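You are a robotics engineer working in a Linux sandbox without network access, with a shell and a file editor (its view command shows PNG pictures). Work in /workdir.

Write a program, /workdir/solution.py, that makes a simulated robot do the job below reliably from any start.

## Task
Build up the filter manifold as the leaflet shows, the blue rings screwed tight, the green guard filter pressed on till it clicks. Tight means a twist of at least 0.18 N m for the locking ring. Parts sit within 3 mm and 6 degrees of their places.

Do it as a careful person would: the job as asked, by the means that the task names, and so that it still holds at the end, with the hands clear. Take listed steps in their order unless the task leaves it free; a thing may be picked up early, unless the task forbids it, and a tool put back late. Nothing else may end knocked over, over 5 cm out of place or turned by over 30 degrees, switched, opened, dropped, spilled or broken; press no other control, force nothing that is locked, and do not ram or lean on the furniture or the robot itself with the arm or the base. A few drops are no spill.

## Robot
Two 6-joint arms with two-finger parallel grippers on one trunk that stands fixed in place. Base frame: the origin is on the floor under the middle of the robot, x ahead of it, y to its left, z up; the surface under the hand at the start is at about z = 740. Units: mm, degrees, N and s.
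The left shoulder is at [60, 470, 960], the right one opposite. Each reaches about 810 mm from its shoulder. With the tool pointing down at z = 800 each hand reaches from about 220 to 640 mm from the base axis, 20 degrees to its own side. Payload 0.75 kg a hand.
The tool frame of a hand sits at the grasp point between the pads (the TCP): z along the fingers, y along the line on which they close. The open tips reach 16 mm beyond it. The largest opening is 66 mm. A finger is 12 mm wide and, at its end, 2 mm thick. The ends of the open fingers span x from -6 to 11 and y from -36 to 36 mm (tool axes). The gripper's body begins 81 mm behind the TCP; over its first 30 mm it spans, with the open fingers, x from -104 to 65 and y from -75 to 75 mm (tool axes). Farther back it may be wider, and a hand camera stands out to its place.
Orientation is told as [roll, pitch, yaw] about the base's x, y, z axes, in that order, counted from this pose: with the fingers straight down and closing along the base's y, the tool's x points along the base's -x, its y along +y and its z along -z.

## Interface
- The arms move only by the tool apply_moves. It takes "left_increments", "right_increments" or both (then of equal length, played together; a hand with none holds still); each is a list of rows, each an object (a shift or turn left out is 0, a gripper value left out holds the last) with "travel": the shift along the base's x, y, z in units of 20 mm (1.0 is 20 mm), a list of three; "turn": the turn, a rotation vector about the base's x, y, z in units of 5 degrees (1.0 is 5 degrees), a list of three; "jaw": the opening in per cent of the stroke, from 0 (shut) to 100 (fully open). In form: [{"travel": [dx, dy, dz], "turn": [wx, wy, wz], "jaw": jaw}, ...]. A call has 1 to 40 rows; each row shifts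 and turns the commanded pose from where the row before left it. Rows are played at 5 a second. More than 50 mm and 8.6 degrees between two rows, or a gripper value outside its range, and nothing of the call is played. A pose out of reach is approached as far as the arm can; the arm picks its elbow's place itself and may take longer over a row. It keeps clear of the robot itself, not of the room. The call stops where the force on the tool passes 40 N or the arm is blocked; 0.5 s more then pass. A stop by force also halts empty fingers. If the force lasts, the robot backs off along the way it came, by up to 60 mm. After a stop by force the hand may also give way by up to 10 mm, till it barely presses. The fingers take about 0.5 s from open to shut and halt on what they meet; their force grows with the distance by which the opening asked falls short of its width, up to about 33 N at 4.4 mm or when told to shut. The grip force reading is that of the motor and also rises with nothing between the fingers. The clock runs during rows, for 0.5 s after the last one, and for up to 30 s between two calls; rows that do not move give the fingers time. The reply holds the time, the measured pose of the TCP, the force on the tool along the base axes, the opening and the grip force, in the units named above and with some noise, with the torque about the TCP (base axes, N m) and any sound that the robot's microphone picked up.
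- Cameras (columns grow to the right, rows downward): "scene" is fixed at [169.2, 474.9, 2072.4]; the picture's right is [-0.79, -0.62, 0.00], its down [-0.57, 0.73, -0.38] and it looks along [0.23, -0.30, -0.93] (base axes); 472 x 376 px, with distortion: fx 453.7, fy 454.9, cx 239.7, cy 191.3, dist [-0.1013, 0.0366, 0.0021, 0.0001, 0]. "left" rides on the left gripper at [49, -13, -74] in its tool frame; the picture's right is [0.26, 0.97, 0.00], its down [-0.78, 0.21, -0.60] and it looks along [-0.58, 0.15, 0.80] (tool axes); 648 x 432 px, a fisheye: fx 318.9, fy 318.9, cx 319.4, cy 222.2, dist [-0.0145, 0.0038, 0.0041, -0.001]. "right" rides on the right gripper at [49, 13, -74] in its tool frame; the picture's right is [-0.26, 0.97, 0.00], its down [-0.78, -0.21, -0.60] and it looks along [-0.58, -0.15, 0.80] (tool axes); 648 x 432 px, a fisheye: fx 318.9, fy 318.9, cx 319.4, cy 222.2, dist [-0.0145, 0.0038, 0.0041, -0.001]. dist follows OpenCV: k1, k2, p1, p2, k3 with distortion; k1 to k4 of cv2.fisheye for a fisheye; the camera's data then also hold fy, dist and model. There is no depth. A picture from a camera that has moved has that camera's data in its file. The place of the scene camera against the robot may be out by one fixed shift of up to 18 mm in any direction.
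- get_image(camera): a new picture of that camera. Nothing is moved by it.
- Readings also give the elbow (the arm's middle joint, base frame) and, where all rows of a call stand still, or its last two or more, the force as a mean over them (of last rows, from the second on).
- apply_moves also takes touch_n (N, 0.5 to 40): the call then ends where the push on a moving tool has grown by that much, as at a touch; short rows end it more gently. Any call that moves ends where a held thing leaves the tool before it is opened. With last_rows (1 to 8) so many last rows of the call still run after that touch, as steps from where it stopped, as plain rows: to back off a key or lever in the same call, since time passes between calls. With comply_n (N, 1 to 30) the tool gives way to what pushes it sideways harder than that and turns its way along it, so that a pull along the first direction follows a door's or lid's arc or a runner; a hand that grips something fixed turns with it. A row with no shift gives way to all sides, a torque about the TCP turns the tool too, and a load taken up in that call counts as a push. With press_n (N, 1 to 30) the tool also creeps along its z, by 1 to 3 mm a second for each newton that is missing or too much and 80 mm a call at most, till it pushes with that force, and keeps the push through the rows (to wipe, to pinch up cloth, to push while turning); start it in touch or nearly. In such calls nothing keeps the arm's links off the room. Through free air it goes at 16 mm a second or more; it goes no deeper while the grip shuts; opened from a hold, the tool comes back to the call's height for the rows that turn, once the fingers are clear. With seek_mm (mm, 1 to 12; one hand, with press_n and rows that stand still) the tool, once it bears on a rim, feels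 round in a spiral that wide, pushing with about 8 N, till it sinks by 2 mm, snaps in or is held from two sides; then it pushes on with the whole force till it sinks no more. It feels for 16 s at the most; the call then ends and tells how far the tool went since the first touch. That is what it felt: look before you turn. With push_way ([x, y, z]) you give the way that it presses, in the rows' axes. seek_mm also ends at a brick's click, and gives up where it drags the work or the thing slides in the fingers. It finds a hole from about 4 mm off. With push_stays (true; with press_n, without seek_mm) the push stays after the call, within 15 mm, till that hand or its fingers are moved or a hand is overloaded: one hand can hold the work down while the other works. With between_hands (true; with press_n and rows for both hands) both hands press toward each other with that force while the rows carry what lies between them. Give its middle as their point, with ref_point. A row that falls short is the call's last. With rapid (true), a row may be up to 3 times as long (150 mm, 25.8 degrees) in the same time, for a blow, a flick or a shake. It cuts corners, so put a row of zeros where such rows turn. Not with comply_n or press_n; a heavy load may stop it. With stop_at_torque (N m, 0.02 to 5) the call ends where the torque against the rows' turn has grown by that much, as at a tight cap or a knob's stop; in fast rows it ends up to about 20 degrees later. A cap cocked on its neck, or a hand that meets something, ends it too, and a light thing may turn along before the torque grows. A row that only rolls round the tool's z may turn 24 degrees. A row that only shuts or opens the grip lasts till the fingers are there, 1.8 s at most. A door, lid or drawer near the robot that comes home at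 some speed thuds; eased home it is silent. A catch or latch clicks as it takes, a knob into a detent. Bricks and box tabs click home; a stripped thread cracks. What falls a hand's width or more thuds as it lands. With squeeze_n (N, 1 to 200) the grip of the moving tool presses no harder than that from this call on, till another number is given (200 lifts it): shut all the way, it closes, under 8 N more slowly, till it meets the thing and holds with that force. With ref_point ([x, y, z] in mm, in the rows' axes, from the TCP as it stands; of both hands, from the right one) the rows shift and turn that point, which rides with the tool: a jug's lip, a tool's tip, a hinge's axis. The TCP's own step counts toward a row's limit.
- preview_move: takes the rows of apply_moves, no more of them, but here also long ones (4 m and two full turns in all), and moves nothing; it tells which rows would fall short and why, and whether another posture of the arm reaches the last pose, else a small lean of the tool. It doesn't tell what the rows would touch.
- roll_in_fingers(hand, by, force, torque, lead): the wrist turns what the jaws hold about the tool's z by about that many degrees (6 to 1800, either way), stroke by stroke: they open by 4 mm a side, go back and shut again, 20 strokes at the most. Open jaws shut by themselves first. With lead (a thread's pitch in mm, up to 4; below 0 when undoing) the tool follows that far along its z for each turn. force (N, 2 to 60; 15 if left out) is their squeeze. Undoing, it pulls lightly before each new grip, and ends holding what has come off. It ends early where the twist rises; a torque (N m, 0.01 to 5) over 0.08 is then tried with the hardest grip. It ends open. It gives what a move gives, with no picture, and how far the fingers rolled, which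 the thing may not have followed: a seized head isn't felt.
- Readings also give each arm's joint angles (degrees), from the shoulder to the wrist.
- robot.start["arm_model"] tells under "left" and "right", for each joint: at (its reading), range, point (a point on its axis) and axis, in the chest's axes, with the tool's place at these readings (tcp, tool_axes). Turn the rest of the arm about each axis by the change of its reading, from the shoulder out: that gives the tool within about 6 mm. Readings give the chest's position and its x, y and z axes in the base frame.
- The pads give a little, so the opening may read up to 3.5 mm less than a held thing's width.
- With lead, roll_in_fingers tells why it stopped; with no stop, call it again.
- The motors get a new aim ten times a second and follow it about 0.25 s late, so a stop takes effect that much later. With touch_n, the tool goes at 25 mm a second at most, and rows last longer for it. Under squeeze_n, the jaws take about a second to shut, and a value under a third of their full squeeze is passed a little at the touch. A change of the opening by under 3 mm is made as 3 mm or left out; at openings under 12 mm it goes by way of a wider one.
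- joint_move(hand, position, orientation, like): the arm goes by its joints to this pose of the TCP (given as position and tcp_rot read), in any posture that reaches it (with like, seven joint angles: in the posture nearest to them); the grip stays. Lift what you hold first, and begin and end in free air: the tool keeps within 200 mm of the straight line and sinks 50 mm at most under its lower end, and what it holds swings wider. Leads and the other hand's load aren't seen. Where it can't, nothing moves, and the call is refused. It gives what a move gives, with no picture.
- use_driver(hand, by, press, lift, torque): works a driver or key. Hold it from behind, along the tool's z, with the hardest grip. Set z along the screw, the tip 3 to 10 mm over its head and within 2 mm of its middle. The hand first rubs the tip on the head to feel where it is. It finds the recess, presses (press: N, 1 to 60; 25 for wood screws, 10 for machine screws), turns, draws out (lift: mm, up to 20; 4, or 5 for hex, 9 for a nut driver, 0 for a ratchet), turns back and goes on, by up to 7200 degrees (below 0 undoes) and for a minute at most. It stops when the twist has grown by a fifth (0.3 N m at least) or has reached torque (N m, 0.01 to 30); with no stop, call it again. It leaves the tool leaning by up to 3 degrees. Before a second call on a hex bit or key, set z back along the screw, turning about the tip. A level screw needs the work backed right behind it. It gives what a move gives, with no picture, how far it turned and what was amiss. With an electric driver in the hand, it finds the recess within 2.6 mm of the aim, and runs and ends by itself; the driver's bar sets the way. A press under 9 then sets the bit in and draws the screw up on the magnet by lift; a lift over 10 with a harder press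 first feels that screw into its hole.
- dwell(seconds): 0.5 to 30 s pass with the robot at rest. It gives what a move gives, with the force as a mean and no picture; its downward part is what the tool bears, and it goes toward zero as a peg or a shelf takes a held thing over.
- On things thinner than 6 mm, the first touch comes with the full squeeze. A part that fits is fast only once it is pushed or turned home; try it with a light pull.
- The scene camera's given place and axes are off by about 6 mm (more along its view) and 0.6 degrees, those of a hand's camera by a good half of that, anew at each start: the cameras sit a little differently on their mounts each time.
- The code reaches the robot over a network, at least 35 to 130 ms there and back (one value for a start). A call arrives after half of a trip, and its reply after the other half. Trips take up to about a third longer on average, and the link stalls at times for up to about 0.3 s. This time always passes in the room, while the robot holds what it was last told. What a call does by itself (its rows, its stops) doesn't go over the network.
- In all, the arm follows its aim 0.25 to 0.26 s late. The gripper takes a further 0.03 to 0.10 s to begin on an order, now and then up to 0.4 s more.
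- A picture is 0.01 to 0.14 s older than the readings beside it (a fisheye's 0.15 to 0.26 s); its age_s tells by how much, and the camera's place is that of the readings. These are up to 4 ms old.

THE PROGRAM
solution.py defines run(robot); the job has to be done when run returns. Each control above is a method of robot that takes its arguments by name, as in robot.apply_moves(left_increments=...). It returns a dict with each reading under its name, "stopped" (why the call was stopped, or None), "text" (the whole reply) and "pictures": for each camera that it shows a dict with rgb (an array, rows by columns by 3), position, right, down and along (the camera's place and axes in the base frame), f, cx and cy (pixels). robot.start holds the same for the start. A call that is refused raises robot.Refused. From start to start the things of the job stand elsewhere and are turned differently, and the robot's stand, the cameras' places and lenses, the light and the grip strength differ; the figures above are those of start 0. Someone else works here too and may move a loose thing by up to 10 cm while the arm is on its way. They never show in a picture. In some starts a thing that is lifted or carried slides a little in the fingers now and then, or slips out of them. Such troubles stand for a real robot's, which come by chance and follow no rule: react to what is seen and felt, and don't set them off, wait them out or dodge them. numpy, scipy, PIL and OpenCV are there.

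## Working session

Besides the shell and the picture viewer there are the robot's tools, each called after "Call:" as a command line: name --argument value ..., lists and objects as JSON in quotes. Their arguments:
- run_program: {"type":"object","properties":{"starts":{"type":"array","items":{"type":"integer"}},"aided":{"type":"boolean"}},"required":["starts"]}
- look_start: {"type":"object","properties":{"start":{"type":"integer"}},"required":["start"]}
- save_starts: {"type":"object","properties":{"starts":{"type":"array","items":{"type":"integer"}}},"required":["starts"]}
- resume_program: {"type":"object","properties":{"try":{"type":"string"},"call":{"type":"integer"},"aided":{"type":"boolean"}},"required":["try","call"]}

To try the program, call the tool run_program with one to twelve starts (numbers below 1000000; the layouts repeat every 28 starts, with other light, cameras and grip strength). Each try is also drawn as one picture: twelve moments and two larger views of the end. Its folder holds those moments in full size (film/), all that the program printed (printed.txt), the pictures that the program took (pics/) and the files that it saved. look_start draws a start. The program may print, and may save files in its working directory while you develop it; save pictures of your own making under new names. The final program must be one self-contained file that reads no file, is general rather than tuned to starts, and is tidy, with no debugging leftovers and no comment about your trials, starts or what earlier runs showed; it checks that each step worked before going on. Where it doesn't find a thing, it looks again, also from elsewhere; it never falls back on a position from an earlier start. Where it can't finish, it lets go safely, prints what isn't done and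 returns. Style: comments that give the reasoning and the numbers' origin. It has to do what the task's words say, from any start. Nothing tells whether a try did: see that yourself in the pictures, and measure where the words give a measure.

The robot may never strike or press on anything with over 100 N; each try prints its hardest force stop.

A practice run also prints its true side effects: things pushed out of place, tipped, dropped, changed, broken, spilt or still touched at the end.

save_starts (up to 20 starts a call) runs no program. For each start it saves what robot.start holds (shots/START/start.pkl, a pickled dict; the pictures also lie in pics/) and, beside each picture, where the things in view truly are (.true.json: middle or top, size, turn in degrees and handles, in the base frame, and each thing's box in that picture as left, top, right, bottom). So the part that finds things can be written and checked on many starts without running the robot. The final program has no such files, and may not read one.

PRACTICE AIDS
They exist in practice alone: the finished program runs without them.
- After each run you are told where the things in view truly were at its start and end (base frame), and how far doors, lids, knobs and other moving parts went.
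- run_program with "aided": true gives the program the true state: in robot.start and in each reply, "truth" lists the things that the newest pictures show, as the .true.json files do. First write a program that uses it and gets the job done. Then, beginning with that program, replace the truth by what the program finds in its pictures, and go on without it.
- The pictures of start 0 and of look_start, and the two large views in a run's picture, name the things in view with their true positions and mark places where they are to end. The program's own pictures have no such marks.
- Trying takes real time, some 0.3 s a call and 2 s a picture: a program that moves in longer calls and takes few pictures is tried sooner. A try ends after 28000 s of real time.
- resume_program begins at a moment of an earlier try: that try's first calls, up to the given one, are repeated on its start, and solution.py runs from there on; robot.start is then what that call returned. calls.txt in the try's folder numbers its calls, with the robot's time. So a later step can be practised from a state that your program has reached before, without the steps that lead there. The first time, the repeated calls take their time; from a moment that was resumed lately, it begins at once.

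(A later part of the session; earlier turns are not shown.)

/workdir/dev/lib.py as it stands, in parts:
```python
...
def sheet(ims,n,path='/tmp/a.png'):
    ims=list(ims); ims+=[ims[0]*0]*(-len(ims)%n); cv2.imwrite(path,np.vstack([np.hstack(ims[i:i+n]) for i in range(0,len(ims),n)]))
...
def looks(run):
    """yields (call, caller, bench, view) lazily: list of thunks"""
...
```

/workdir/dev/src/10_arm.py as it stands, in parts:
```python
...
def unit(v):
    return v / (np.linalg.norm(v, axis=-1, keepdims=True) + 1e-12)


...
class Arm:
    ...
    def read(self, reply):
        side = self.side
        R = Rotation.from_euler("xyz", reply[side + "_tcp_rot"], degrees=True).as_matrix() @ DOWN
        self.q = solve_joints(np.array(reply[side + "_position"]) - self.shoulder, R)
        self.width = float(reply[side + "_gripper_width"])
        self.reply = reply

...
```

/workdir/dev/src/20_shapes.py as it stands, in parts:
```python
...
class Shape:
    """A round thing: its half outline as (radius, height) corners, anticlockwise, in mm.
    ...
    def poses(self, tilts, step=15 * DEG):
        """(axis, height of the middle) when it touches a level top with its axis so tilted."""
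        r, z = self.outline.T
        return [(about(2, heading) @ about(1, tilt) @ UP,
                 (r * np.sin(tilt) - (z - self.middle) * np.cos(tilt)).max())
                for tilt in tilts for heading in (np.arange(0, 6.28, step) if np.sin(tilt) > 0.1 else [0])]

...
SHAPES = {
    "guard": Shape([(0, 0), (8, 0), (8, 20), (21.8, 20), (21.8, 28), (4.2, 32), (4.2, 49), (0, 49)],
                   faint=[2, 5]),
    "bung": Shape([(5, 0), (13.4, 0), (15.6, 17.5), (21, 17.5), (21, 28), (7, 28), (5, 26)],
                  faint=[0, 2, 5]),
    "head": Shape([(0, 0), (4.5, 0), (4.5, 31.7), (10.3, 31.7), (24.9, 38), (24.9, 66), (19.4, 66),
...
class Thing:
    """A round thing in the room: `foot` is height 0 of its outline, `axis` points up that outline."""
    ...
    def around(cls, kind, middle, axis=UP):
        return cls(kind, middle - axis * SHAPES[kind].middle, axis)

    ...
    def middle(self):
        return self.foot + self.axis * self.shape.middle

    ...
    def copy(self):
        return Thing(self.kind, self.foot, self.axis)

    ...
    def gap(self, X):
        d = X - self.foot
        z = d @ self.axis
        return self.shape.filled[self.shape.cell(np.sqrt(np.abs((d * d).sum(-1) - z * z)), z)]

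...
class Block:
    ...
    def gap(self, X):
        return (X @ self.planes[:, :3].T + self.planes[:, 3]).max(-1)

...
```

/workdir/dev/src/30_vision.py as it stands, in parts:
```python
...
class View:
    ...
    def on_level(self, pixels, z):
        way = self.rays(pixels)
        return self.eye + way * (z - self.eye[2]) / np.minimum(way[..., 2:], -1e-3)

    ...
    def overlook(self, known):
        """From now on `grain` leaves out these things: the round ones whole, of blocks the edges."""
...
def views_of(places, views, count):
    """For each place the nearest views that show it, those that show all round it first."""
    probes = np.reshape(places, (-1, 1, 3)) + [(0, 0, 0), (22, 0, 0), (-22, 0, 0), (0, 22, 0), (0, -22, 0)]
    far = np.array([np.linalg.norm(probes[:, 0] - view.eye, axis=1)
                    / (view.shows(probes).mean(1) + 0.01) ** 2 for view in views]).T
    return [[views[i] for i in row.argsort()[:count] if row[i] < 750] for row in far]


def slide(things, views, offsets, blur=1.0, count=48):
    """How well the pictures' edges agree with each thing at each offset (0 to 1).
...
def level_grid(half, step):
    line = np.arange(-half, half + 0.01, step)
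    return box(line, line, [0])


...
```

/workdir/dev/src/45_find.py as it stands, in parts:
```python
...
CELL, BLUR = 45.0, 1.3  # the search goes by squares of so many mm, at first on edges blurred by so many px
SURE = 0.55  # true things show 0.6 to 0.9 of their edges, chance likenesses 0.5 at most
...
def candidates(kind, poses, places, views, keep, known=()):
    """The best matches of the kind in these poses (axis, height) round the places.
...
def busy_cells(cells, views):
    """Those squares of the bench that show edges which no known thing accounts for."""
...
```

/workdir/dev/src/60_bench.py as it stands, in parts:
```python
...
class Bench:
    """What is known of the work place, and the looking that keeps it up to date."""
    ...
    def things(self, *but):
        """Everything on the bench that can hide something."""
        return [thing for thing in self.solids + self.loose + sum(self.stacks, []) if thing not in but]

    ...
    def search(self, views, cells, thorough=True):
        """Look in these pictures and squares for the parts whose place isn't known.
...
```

View /tmp/a.png

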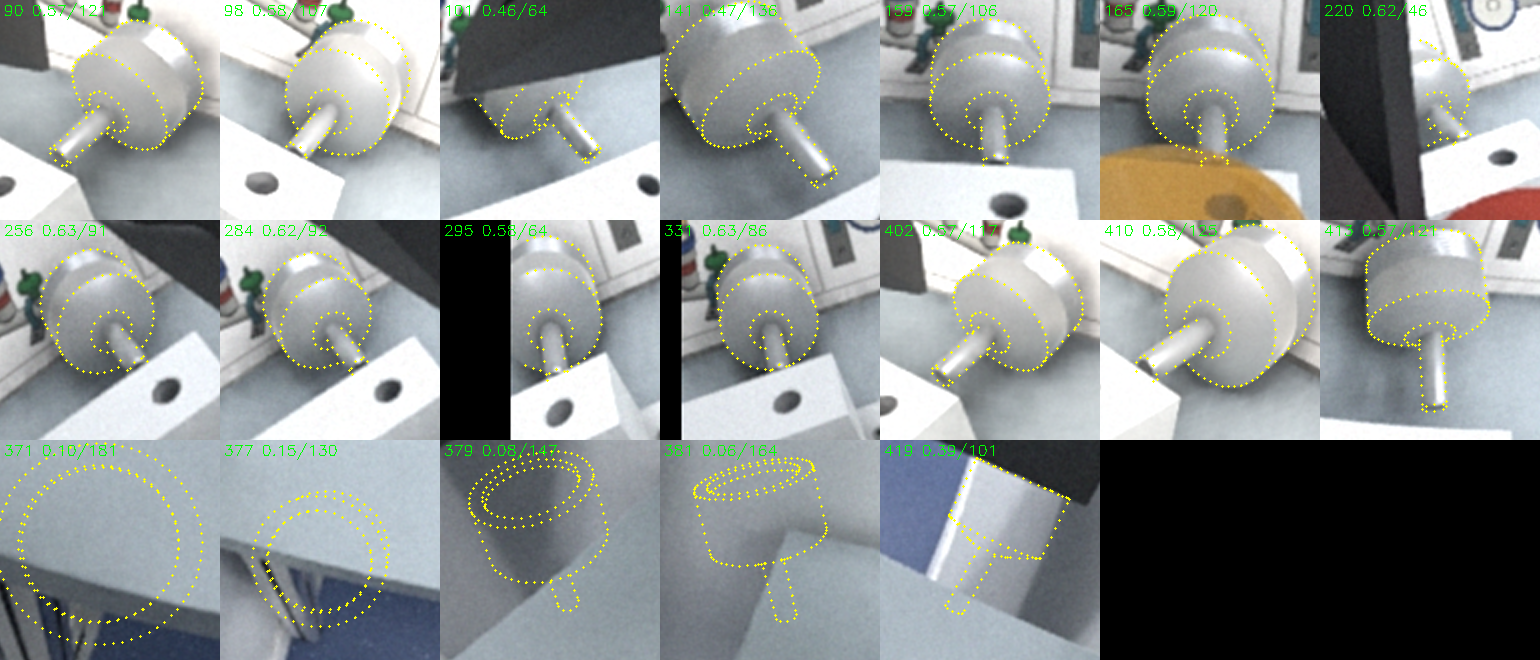

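```bash
cd /workdir/dev; cat > /tmp/h3.py <<'E'
exec(open('/workdir/dev/lib.py').read())
run='043_start72'
def views_between(run,a,b):
    B=None; V=[]
    for n,caller,D,get in looks(run):
        if a<n<=b and caller=='view_from':
            B1,arm,v=get()
            if B is None: B=B1
            v.arm=B.arms[arm.side=='right']; V.append((n,v))
    return B,V
B,V=views_between(run,51,157)
T=np.array([636,92,765])
print([(n,*v.on_level(np.array([324,150.]),760)[:2].round().astype(int).tolist()) for n,v in V])
acc=Bench.accept
def accept(self,found,views,tilt,least=SURE):
    n=len(self.doubtful); m=len(self.loose)
    print('cands',[(t.middle[:2].round(),t.axis.round(1)) for t in found if np.linalg.norm(t.middle-T)<40])
    acc(self,found,views,tilt,least)
    print(' doubt',[(t.middle[:2].round(),round(t.score,2),t.seen) for t in self.doubtful[n:]][:6],'new',[(t.middle.round(),round(t.score,2)) for t in self.loose[m:]])
Bench.accept=accept
vs=[v for n,v in V if n<112]
cells=B.cells(); 
for v in vs: v.overlook(B.things())
busy=busy_cells(cells,vs); print(len(busy),[c.round() for c in busy if np.linalg.norm(c-T)<60])
B.search(vs,cells)
E
time python3 /tmp/h3.py
```

```text
[(53, 829, 449), (55, 823, 478), (57, 845, 432), (59, 839, 468), (61, 842, 521), (63, 839, 469), (65, 930, 472), (67, 917, 586), (69, 899, 478), (72, 364, -450), (74, 536, -458), (76, 706, -454), (78, 717, -276), (80, 541, -284), (82, 363, -274), (84, 352, -104), (86, 536, -107), (88, 704, -104), (90, 704, 79), (92, 521, 69), (94, 344, 80), (96, 346, 245), (98, 530, 275), (101, 697, 215), (103, 701, 388), (105, 537, 378), (107, 357, 371), (109, 872, 466), (111, 947, 386), (113, 912, 543), (115, 801, 472), (117, 835, 429), (119, 819, 439), (122, 349, -410), (124, 518, -421), (126, 695, -427), (128,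 706, -213), (130, 494, -201), (132, 382, -287), (134, 379, -103), (136, 472, -118), (138, 681, -98), (141, 694, 45), (143, 469, 34), (145, 317, 31), (147, 357, 213), (149, 522, 236), (151, 695, 156), (153, 696, 349), (155, 480, 334), (157, 357, 344)]
222 [array([598.,  62., 760.]), array([598., 107., 760.]), array([643.,  63., 760.]), array([643., 108., 760.]), array([688.,  63., 760.]), array([688., 108., 760.])]
cands []
 doubt [(array([333., 495.]), np.float64(0.37), 278)] new []
cands []
 doubt [] new []
cands []
 doubt [] new []
real	0m24.377s
user	0m31.353s
sys	0m1.690s
```

```bash
cd /workdir/dev; cat > /tmp/h4.py <<'E'
exec(open('/tmp/h3.py').read().split("T=np.array")[0])
t=Thing.around('head',np.array([636.04,92.23,764.6]),unit(np.array([1,.07,0])))
vs=[v for n,v in V if n<112]
for v in vs: v.overlook(B.things())
print([round(float(o.gap(t.bulk).min()),1) for o in B.things() if o.gap(t.bulk).min()<20], B.solids[-1].corners.round())
sb=views_of([t.middle],vs,4)[0]; print([[n for n,w in V if w is v] for v in sb])
print([slide([t],[v],level_grid(5,5),BLUR,32).max() for v in sb],slide([t],sb,level_grid(5,5),BLUR,32).max())
ims=[]
for v in sb:
    im=v.rgb[...,::-1].copy(); im[v.unexplained==0]//=3; ims.append(im[::-1,::-1])
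sheet(ims,2)
E
time python3 /tmp/h4.py
```

```text
[12.0, 14.4, -1.4] [[ 819.  277. 1004.]
 [ 817.  277. 1005.]
 [ 829. -145. 1004.]
 [ 827. -145. 1005.]
 [ 665.  274.  739.]
 [ 663.  274.  740.]
 [ 674. -148.  739.]
 [ 673. -148.  740.]
 [ 819.  277.  740.]
 [ 817.  277.  740.]
 [ 829. -145.  740.]
 [ 827. -145.  740.]
 [ 665.  274.  740.]
 [ 663.  274.  740.]
 [ 674. -148.  740.]
 [ 673. -148.  740.]]
[[90], [98], [92], [88]]
[np.float32(0.24821462), np.float32(0.29243895), np.float32(0.20814367), np.float32(0.22443502)] 0.26944155
real	0m4.851s
user	0m4.598s
sys	0m0.491s
```

View /tmp/a.png

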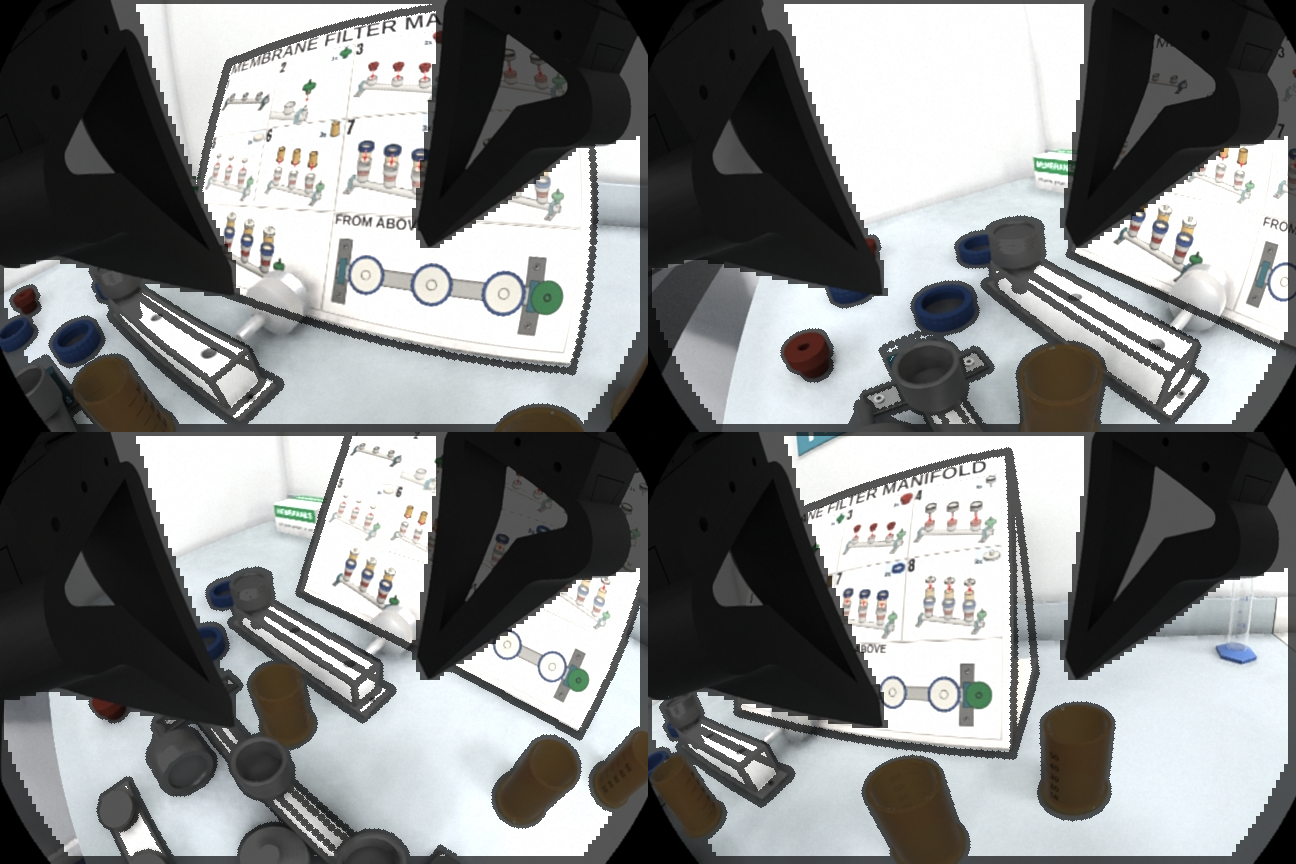

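```bash
cd /workdir/dev; cat > /tmp/h5.py <<'E'
exec(open('/tmp/h3.py').read().split("T=np.array")[0])
T=np.array([636,92,765])
vs=[v for n,v in V if n<112]
for v in vs: v.overlook(B.things())
cells=B.cells(); busy=busy_cells(cells,vs)
bo=best_of
def best_of(found,keep):
    F=sorted(found,key=lambda e:-e[0]); r=[(i,round(float(s),2)) for i,(s,t) in enumerate(F) if np.linalg.norm(t.middle-T)<10 and t.axis[0]>.9]
    out=bo(found,keep); print(len(F),'true rank',r[:2],'cut',[round(float(s),2) for s,t in out[::max(1,keep//10)]],[t.middle[:2].round().astype(int).tolist() for s,t in out[::max(1,keep//10)]]); return out
sh=SHAPES['head']
for faint in ([2],[2,3],[2,3,4]):
    SHAPES['head']=sh=Shape(sh.outline,faint)
    candidates('head',sh.poses(sh.rests[1:]),busy,vs,10,B.things())
E
time python3 /tmp/h5.py
```

```text
888 true rank [(67, 0.24)] cut [0.43, 0.34, 0.28, 0.25, 0.24, 0.23, 0.22, 0.21, 0.2, 0.2] [[380, -229], [446, -319], [330, 505], [352, 261], [413, 1], [421, 391], [547, -538], [424, -14], [453, 11], [267, -545]]
120 true rank [(27, 0.28)] cut [0.44, 0.42, 0.38, 0.37, 0.35, 0.34, 0.34, 0.33, 0.33, 0.33] [[383, -232], [467, -189], [447, -332], [393, -241], [454, -53], [471, -180], [451, -336], [351, 257], [395, -234], [475, -184]]
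888 true rank [(80, 0.23)] cut [0.45, 0.34, 0.29, 0.25, 0.24, 0.23, 0.22, 0.21, 0.2, 0.2] [[380, -234], [424, -74], [352, 261], [421, 386], [441, 441], [459, -109], [434, -9], [787, -496], [453, 11], [448, 101]]
120 true rank [(3, 0.38)] cut [0.48, 0.42, 0.4, 0.38, 0.37, 0.35, 0.34, 0.34, 0.33, 0.33] [[385, -233], [462, -188], [447, -330], [635, 91], [393, -241], [454, -53], [266, -537], [471, -180], [351, 257], [459, -331]]
888 true rank [(42, 0.29), (52, 0.27)] cut [0.47, 0.34, 0.3, 0.27, 0.24, 0.23, 0.23, 0.22, 0.21, 0.21] [[380, -234], [461, -334], [454, -49], [424, -54], [323, 60], [464, -49], [581, 357], [318, 100], [357, 256], [374, -49]]
120 true rank [(0, 0.49)] cut [0.49, 0.48, 0.44, 0.41, 0.4, 0.38, 0.38, 0.38, 0.37, 0.37] [[634, 91], [382, -233], [449, -332], [464, -186], [453, -315], [459, -332], [348, 257], [356, 257], [390, -241], [449, -102]]
real	0m28.674s
user	0m28.716s
sys	0m1.354s
```

```bash
cd /workdir/dev; python3 - <<'E'
import re,glob,numpy as np
np.set_printoptions(precision=1,suppress=True,linewidth=200)
for d in sorted(glob.glob('/workdir/runs/04[23]_*')):
    cur=None
    for l in open(d+'/printed.txt'):
        if l.startswith('STROKES'): cur=[l.split()[1][0],l.split()[3],l.split()[4][:-3]]; F=[]; E=[]; N=[]; first=True
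        elif ' stroke [' in l and cur:
            T=re.findall(r'\((\S+) (\S+) (\S+)\|',l); V=re.findall(r'\[([^\]]*)\]',l)
            if not first and T: F.append(list(map(float,T[0]))); N.append(len(T))
            if len(V)>1: E.append(list(map(float,V[1].split())))
            first=False
        elif l.startswith('GONE') and F: print(d[-2:],*cur,'back',np.mean(F,0),np.std(F,0),'n %.1f'%np.mean(N),'end',np.mean(E,0),np.std(E,0),l.split()[1])
E
```

```text
30 r 15 105 back [-2.4 -2.6  5.8] [0. 0. 0.] n 3.0 end [-0.7  1.8 -2.4] [0.7 1.  2.1] 1.99
30 r 15 105 back [-4.2 -3.4  3.8] [1.8 0.8 1.9] n 3.5 end [-0.7  2.3 -2.5] [0.7 1.4 2.1] 2.02
30 r 15 105 back [-4.6 -3.5  3.1] [1.6 0.7 1.9] n 4.3 end [-0.8  2.2 -2.4] [0.6 1.3 2. ] 2.79
33 l 8 120 back [-2.  -1.6 12.4] [0. 0. 0.] n 4.0 end [ 1.   3.8 -3.2] [0.5 1.  2.1] 0.55
33 l 8 120 back [-1.1 -1.5 12.9] [0.9 0.1 0.5] n 3.5 end [ 1.   3.7 -2.9] [0.5 1.1 2.3] 0.57
33 l 8 120 back [-0.  -1.1 13.2] [1.7 0.5 0.7] n 3.3 end [ 1.   3.7 -2.8] [0.6 1.1 2.3] 0.35
33 l 7 120 back [-1.3 -1.  13.5] [0. 0. 0.] n 3.0 end [ 0.9  3.8 -2.7] [0.6 0.9 1.7] 1.35
33 l 7 120 back [-0.8 -1.8 12.8] [0.6 0.8 0.7] n 3.5 end [ 0.7  3.9 -2.6] [0.6 0.9 1.8] 1.85
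33 l 7 120 back [-0.9 -1.6 13.2] [0.5 0.6 0.8] n 3.3 end [ 0.7  3.7 -2.5] [0.5 0.9 2. ] 2.13
33 l 7 120 back [-1.7 -0.5 14.2] [0. 0. 0.] n 4.0 end [ 0.9  3.8 -2.5] [0.7 1.4 2. ] 2.04
33 l 7 120 back [-1.4 -0.7 14.4] [0.3 0.2 0.2] n 3.5 end [ 0.9  3.7 -2.3] [0.7 1.3 2.1] 2.08
33 l 7 120 back [-1.7 -1.  13. ] [0.6 0.5 2.1] n 4.0 end [ 0.9  3.8 -2.2] [0.6 1.2 2.1] 2.08
33 l 5 120 back [-1.   0.1 14.2] [0. 0. 0.] n 3.0 end [ 0.7  3.1 -1.4] [0.5 0.8 1.5] 1.49
33 l 5 120 back [-1.9  0.1 14.4] [0.9 0.1 0.2] n 3.5 end [ 0.8  2.9 -1.2] [0.6 0.8 1.6] 1.13
33 l 5 120 back [-1.8  0.2 14.7] [0.7 0.3 0.4] n 3.7 end [ 0.8  2.8 -1.2] [0.6 0.7 1.6] 1.35
33 l 7 120 back [-2.5 -0.1 13. ] [0. 0. 0.] n 4.0 end [ 1.1  4.7 -2.6] [0.8 1.4 1.9] 1.78
33 l 7 120 back [-1.9 -1.6 13.2] [0.6 1.4 0.2] n 4.0 end [ 0.9  4.6 -2.6] [0.8 1.4 1.9] 1.45
33 l 7 120 back [-1.5 -1.2 12.7] [0.7 1.3 0.8] n 3.3 end [ 0.9  4.5 -2.4] [0.8 1.3 1.9] 1.94
33 l 6 120 back [-2.1 -1.3 14.8] [0. 0. 0.] n 4.0 end [ 0.9  4.6 -2.8] [0.5 1.3 2. ] 1.53
33 l 6 120 back [-1.5 -2.  14.8] [0.6 0.7 0.1] n 3.5 end [ 0.9  4.2 -2.3] [0.6 1.3 2.2] 1.60
33 l 6 120 back [-1.9 -1.5 14.3] [0.7 0.8 0.6] n 3.7 end [ 0.8  4.1 -2.3] [0.6 1.3 2. ] 1.29
33 l 6 120 back [-1.3 -2.1 12.7] [0. 0. 0.] n 4.0 end [ 1.   4.5 -2.6] [0.8 1.4 1.8] 1.35
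33 l 6 120 back [-1.1 -1.2 12.1] [0.2 0.9 0.6] n 3.5 end [ 1.1  4.6 -2.6] [0.8 1.4 1.9] 1.52
33 l 6 120 back [-1.  -1.6 12.7] [0.2 0.9 1. ] n 3.3 end [ 1.   4.5 -2.6] [0.8 1.5 1.9] 1.99
33 l 6 120 back [-0.4 -2.2 14.3] [0. 0. 0.] n 3.0 end [ 1.3  4.7 -2.3] [0.5 1.1 1.7] 3.06
39 l 7 90 back [-2.8  1.7 11.8] [0. 0. 0.] n 4.0 end [ 0.1  2.3 -3.5] [0.4 1.7 2.4] 0.67
39 l 7 90 back [-2.9  0.6 10.8] [0.1 1.1 1. ] n 4.0 end [ 0.1  2.3 -3.3] [0.4 1.6 2.1] 0.36
39 l 7 90 back [-3.   0.2 11.3] [0.2 1.1 1.1] n 4.0 end [ 0.2  2.5 -3.1] [0.5 1.6 2.2] -0.35
39 l 7 75 back [-3.2 -1.7 12.4] [0. 0. 0.] n 4.0 end [ 0.1  4.1 -6. ] [0.5 0.9 2.9] 1.79
39 l 7 75 back [-3.4 -0.4 12.4] [0.1 1.2 0. ] n 4.5 end [ 0.2  4.1 -5.7] [0.5 0.9 3.2] 1.28
39 l 7 75 back [-3.2 -0.3 12.9] [0.3 1.  0.7] n 4.3 end [ 0.3  4.2 -5.5] [0.5 0.9 3.2] 2.15
39 l 8 75 back [-2.2 -2.4 14.2] [0. 0. 0.] n 5.0 end [ 0.1  2.8 -3.1] [0.6 1.2 2.4] -6.49
39 l 8 75 back [-1.8 -3.2 13.9] [0.5 0.8 0.2] n 4.5 end [ 0.2  3.  -3. ] [0.6 1.2 2.2] -5.79
39 l 8 75 back [-2.1 -2.8 13. ] [0.6 0.9 1.4] n 5.0 end [ 0.1  3.3 -3.3] [0.6 1.3 2.4] -1.25
39 l 7 75 back [-1.9 -1.5 13.3] [0. 0. 0.] n 3.0 end [ 0.1  4.5 -5.7] [0.7 1.  2.9] -1.09
39 l 7 75 back [-1.8  0.1 14.3] [0.1 1.6 1. ] n 5.0 end [ 0.2  4.3 -5.3] [0.7 1.  3.3] -1.82
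39 l 7 75 back [-1.6 -0.8 13.9] [0.2 1.8 1. ] n 4.7 end [ 0.2  4.3 -5.2] [0.6 1.  3.2] -0.56
39 l 7 120 back [-2.8 -1.8  6.4] [0. 0. 0.] n 14.0 end [ 0.1  3.3 -2.6] [0.6 1.3 3. ] -2.53
39 l 7 120 back [-1.8 -1.9 11.6] [1.  0.1 5.2] n 9.5 end [ 0.2  3.7 -2.5] [0.6 1.3 2.9] -0.49
39 l 7 120 back [-2.8 -2.3  9.3] [1.6 0.6 5.4] n 8.3 end [ 0.3  3.7 -2.4] [0.6 1.4 2.8] -0.81
40 l 8 120 back [-3.  -2.  13.1] [0. 0. 0.] n 3.0 end [ 1.5  3.1 -2.7] [1.  1.8 1.7] 0.30
40 l 8 120 back [-1.9 -2.5 13.2] [1.1 0.6 0.2] n 3.0 end [ 1.2  2.6 -2.8] [1.  1.9 2. ] 0.52
40 l 8 120 back [-1.9 -2.6 13.4] [0.9 0.4 0.2] n 3.3 end [ 1.2  2.8 -2.8] [0.9 1.7 2. ] 1.08
40 l 7 120 back [-1.7 -2.2 15.4] [0. 0. 0.] n 3.0 end [ 1.1  4.3 -5.3] [0.7 1.7 3.1] 2.13
40 l 7 120 back [-2.  -2.2 14.8] [0.3 0.  0.7] n 3.0 end [ 1.2  4.6 -5.1] [0.7 1.6 3.1] 2.92
40 l 7 75 back [-1.9 -2.1 13.8] [0. 0. 0.] n 4.0 end [ 0.   3.2 -6.3] [0.5 1.2 3. ] 1.10
40 l 7 75 back [-2.2 -2.9 12.9] [0.4 0.8 1. ] n 3.5 end [ 0.1  3.1 -6.1] [0.6 1.1 3.1] 0.55
40 l 7 75 back [-1.6 -3.  13.1] [1.  0.7 0.9] n 3.3 end [ 0.1  3.1 -5.9] [0.6 1.1 3.1] -0.05
40 l 0 90 back [ 0.8 -2.1 13.9] [0. 0. 0.] n 3.0 end [ 0.1  2.6 -4.1] [0.7 1.4 3.9] 0.80
40 l 0 90 back [ 0.7 -2.5 11.9] [0.2 0.4 2. ] n 3.0 end [ 0.1  2.4 -4.4] [0.7 1.5 4. ] 1.79
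40 l 0 90 back [-0.4 -2.5 11.3] [1.5 0.4 1.9] n 3.7 end [ 0.   2.2 -4.5] [0.6 1.4 4. ] 2.51
57 l 8 120 back [1.4 0.9 0.3] [0.9 0.5 0.6] n 3.0 end [ 0.3  0.8 -0.9] [0.3 1.  0.8] 3.95
57 l 1 120 back [ 0.6  1.7 -6.2] [1.  0.6 1.7] n 3.0 end [ 0.9  1.5 -0.5] [0.6 1.5 1.3] 4.31
57 r 23 105 back [0.1 1.8 1. ] [0.6 1.1 1.9] n 3.2 end [-0.2  2.  -0.5] [0.3 1.4 0.6] 4.90
59 l 8 120 back [ 0.2  0.4 -0.4] [0.4 0.7 0.9] n 1.0 end [ 1.   1.3 -0.9] [0.3 0.9 0.7] 4.26
62 l 8 120 back [ 1.9  1.5 -1.2] [1.  1.1 2.1] n 3.0 end [ 1.3  1.1 -1.1] [0.7 1.  0.9] 3.81
62 l 22 30 back [-0.2  0.5  1.8] [0.8 0.8 1.6] n 3.2 end [-1.  -0.1  0.6] [0.6 0.7 0.9] 4.33
62 r 46 90 back [ 0.1 -0.7  2.1] [0.6 0.9 1. ] n 3.7 end [-1.2  1.4 -0.2] [0.6 0.5 0.8] 4.76
69 l 1 120 back [ 0.4  1.5 -5.3] [0.6 1.  0.7] n 2.4 end [ 0.8  5.1 -0.1] [0.5 0.6 0.7] 4.01
69 l 0 120 back [ 0.3  2.  -4.6] [1.7 1.5 7. ] n 3.4 end [ 0.8  6.  -0.1] [0.6 1.  1. ] 4.87
69 r 8 120 back [ 1.   3.  -0.4] [0.4 0.6 1.9] n 4.4 end [ 0.1 -0.9 -0.1] [0.6 0.6 0.6] 4.19
72 l 8 120 back [1.3 1.3 0.1] [1.2 0.4 1.6] n 1.8 end [ 1.4  0.5 -0.7] [0.4 0.8 1. ] 3.78
72 l 0 120 back [-1.4  2.4 -9.6] [0.6 0.3 3.1] n 3.2 end [-0.2  2.3  0.1] [0.7 1.  1.4] 4.38
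72 r 8 120 back [ 0.3 -0.6  0.7] [0.8 0.7 1.3] n 2.0 end [-0.2 -0.1  0.1] [0.5 1.  0.8] 3.87
78 l 0 120 back [ 1.4  1.7 -4.1] [0.5 0.6 1.3] n 3.0 end [ 1.3  3.4 -0.1] [0.5 0.4 0.4] 5.44
78 l 1 120 back [ 0.4  2.  -5.8] [0.3 0.3 1.3] n 2.8 end [ 0.3  3.3 -0.6] [0.3 0.6 0.8] 3.37
78 r 7 120 back [0.4 1.6 0.6] [0.8 0.2 2.4] n 4.6 end [-0.2 -0.1  0. ] [0.4 1.2 0.9] 3.75
```

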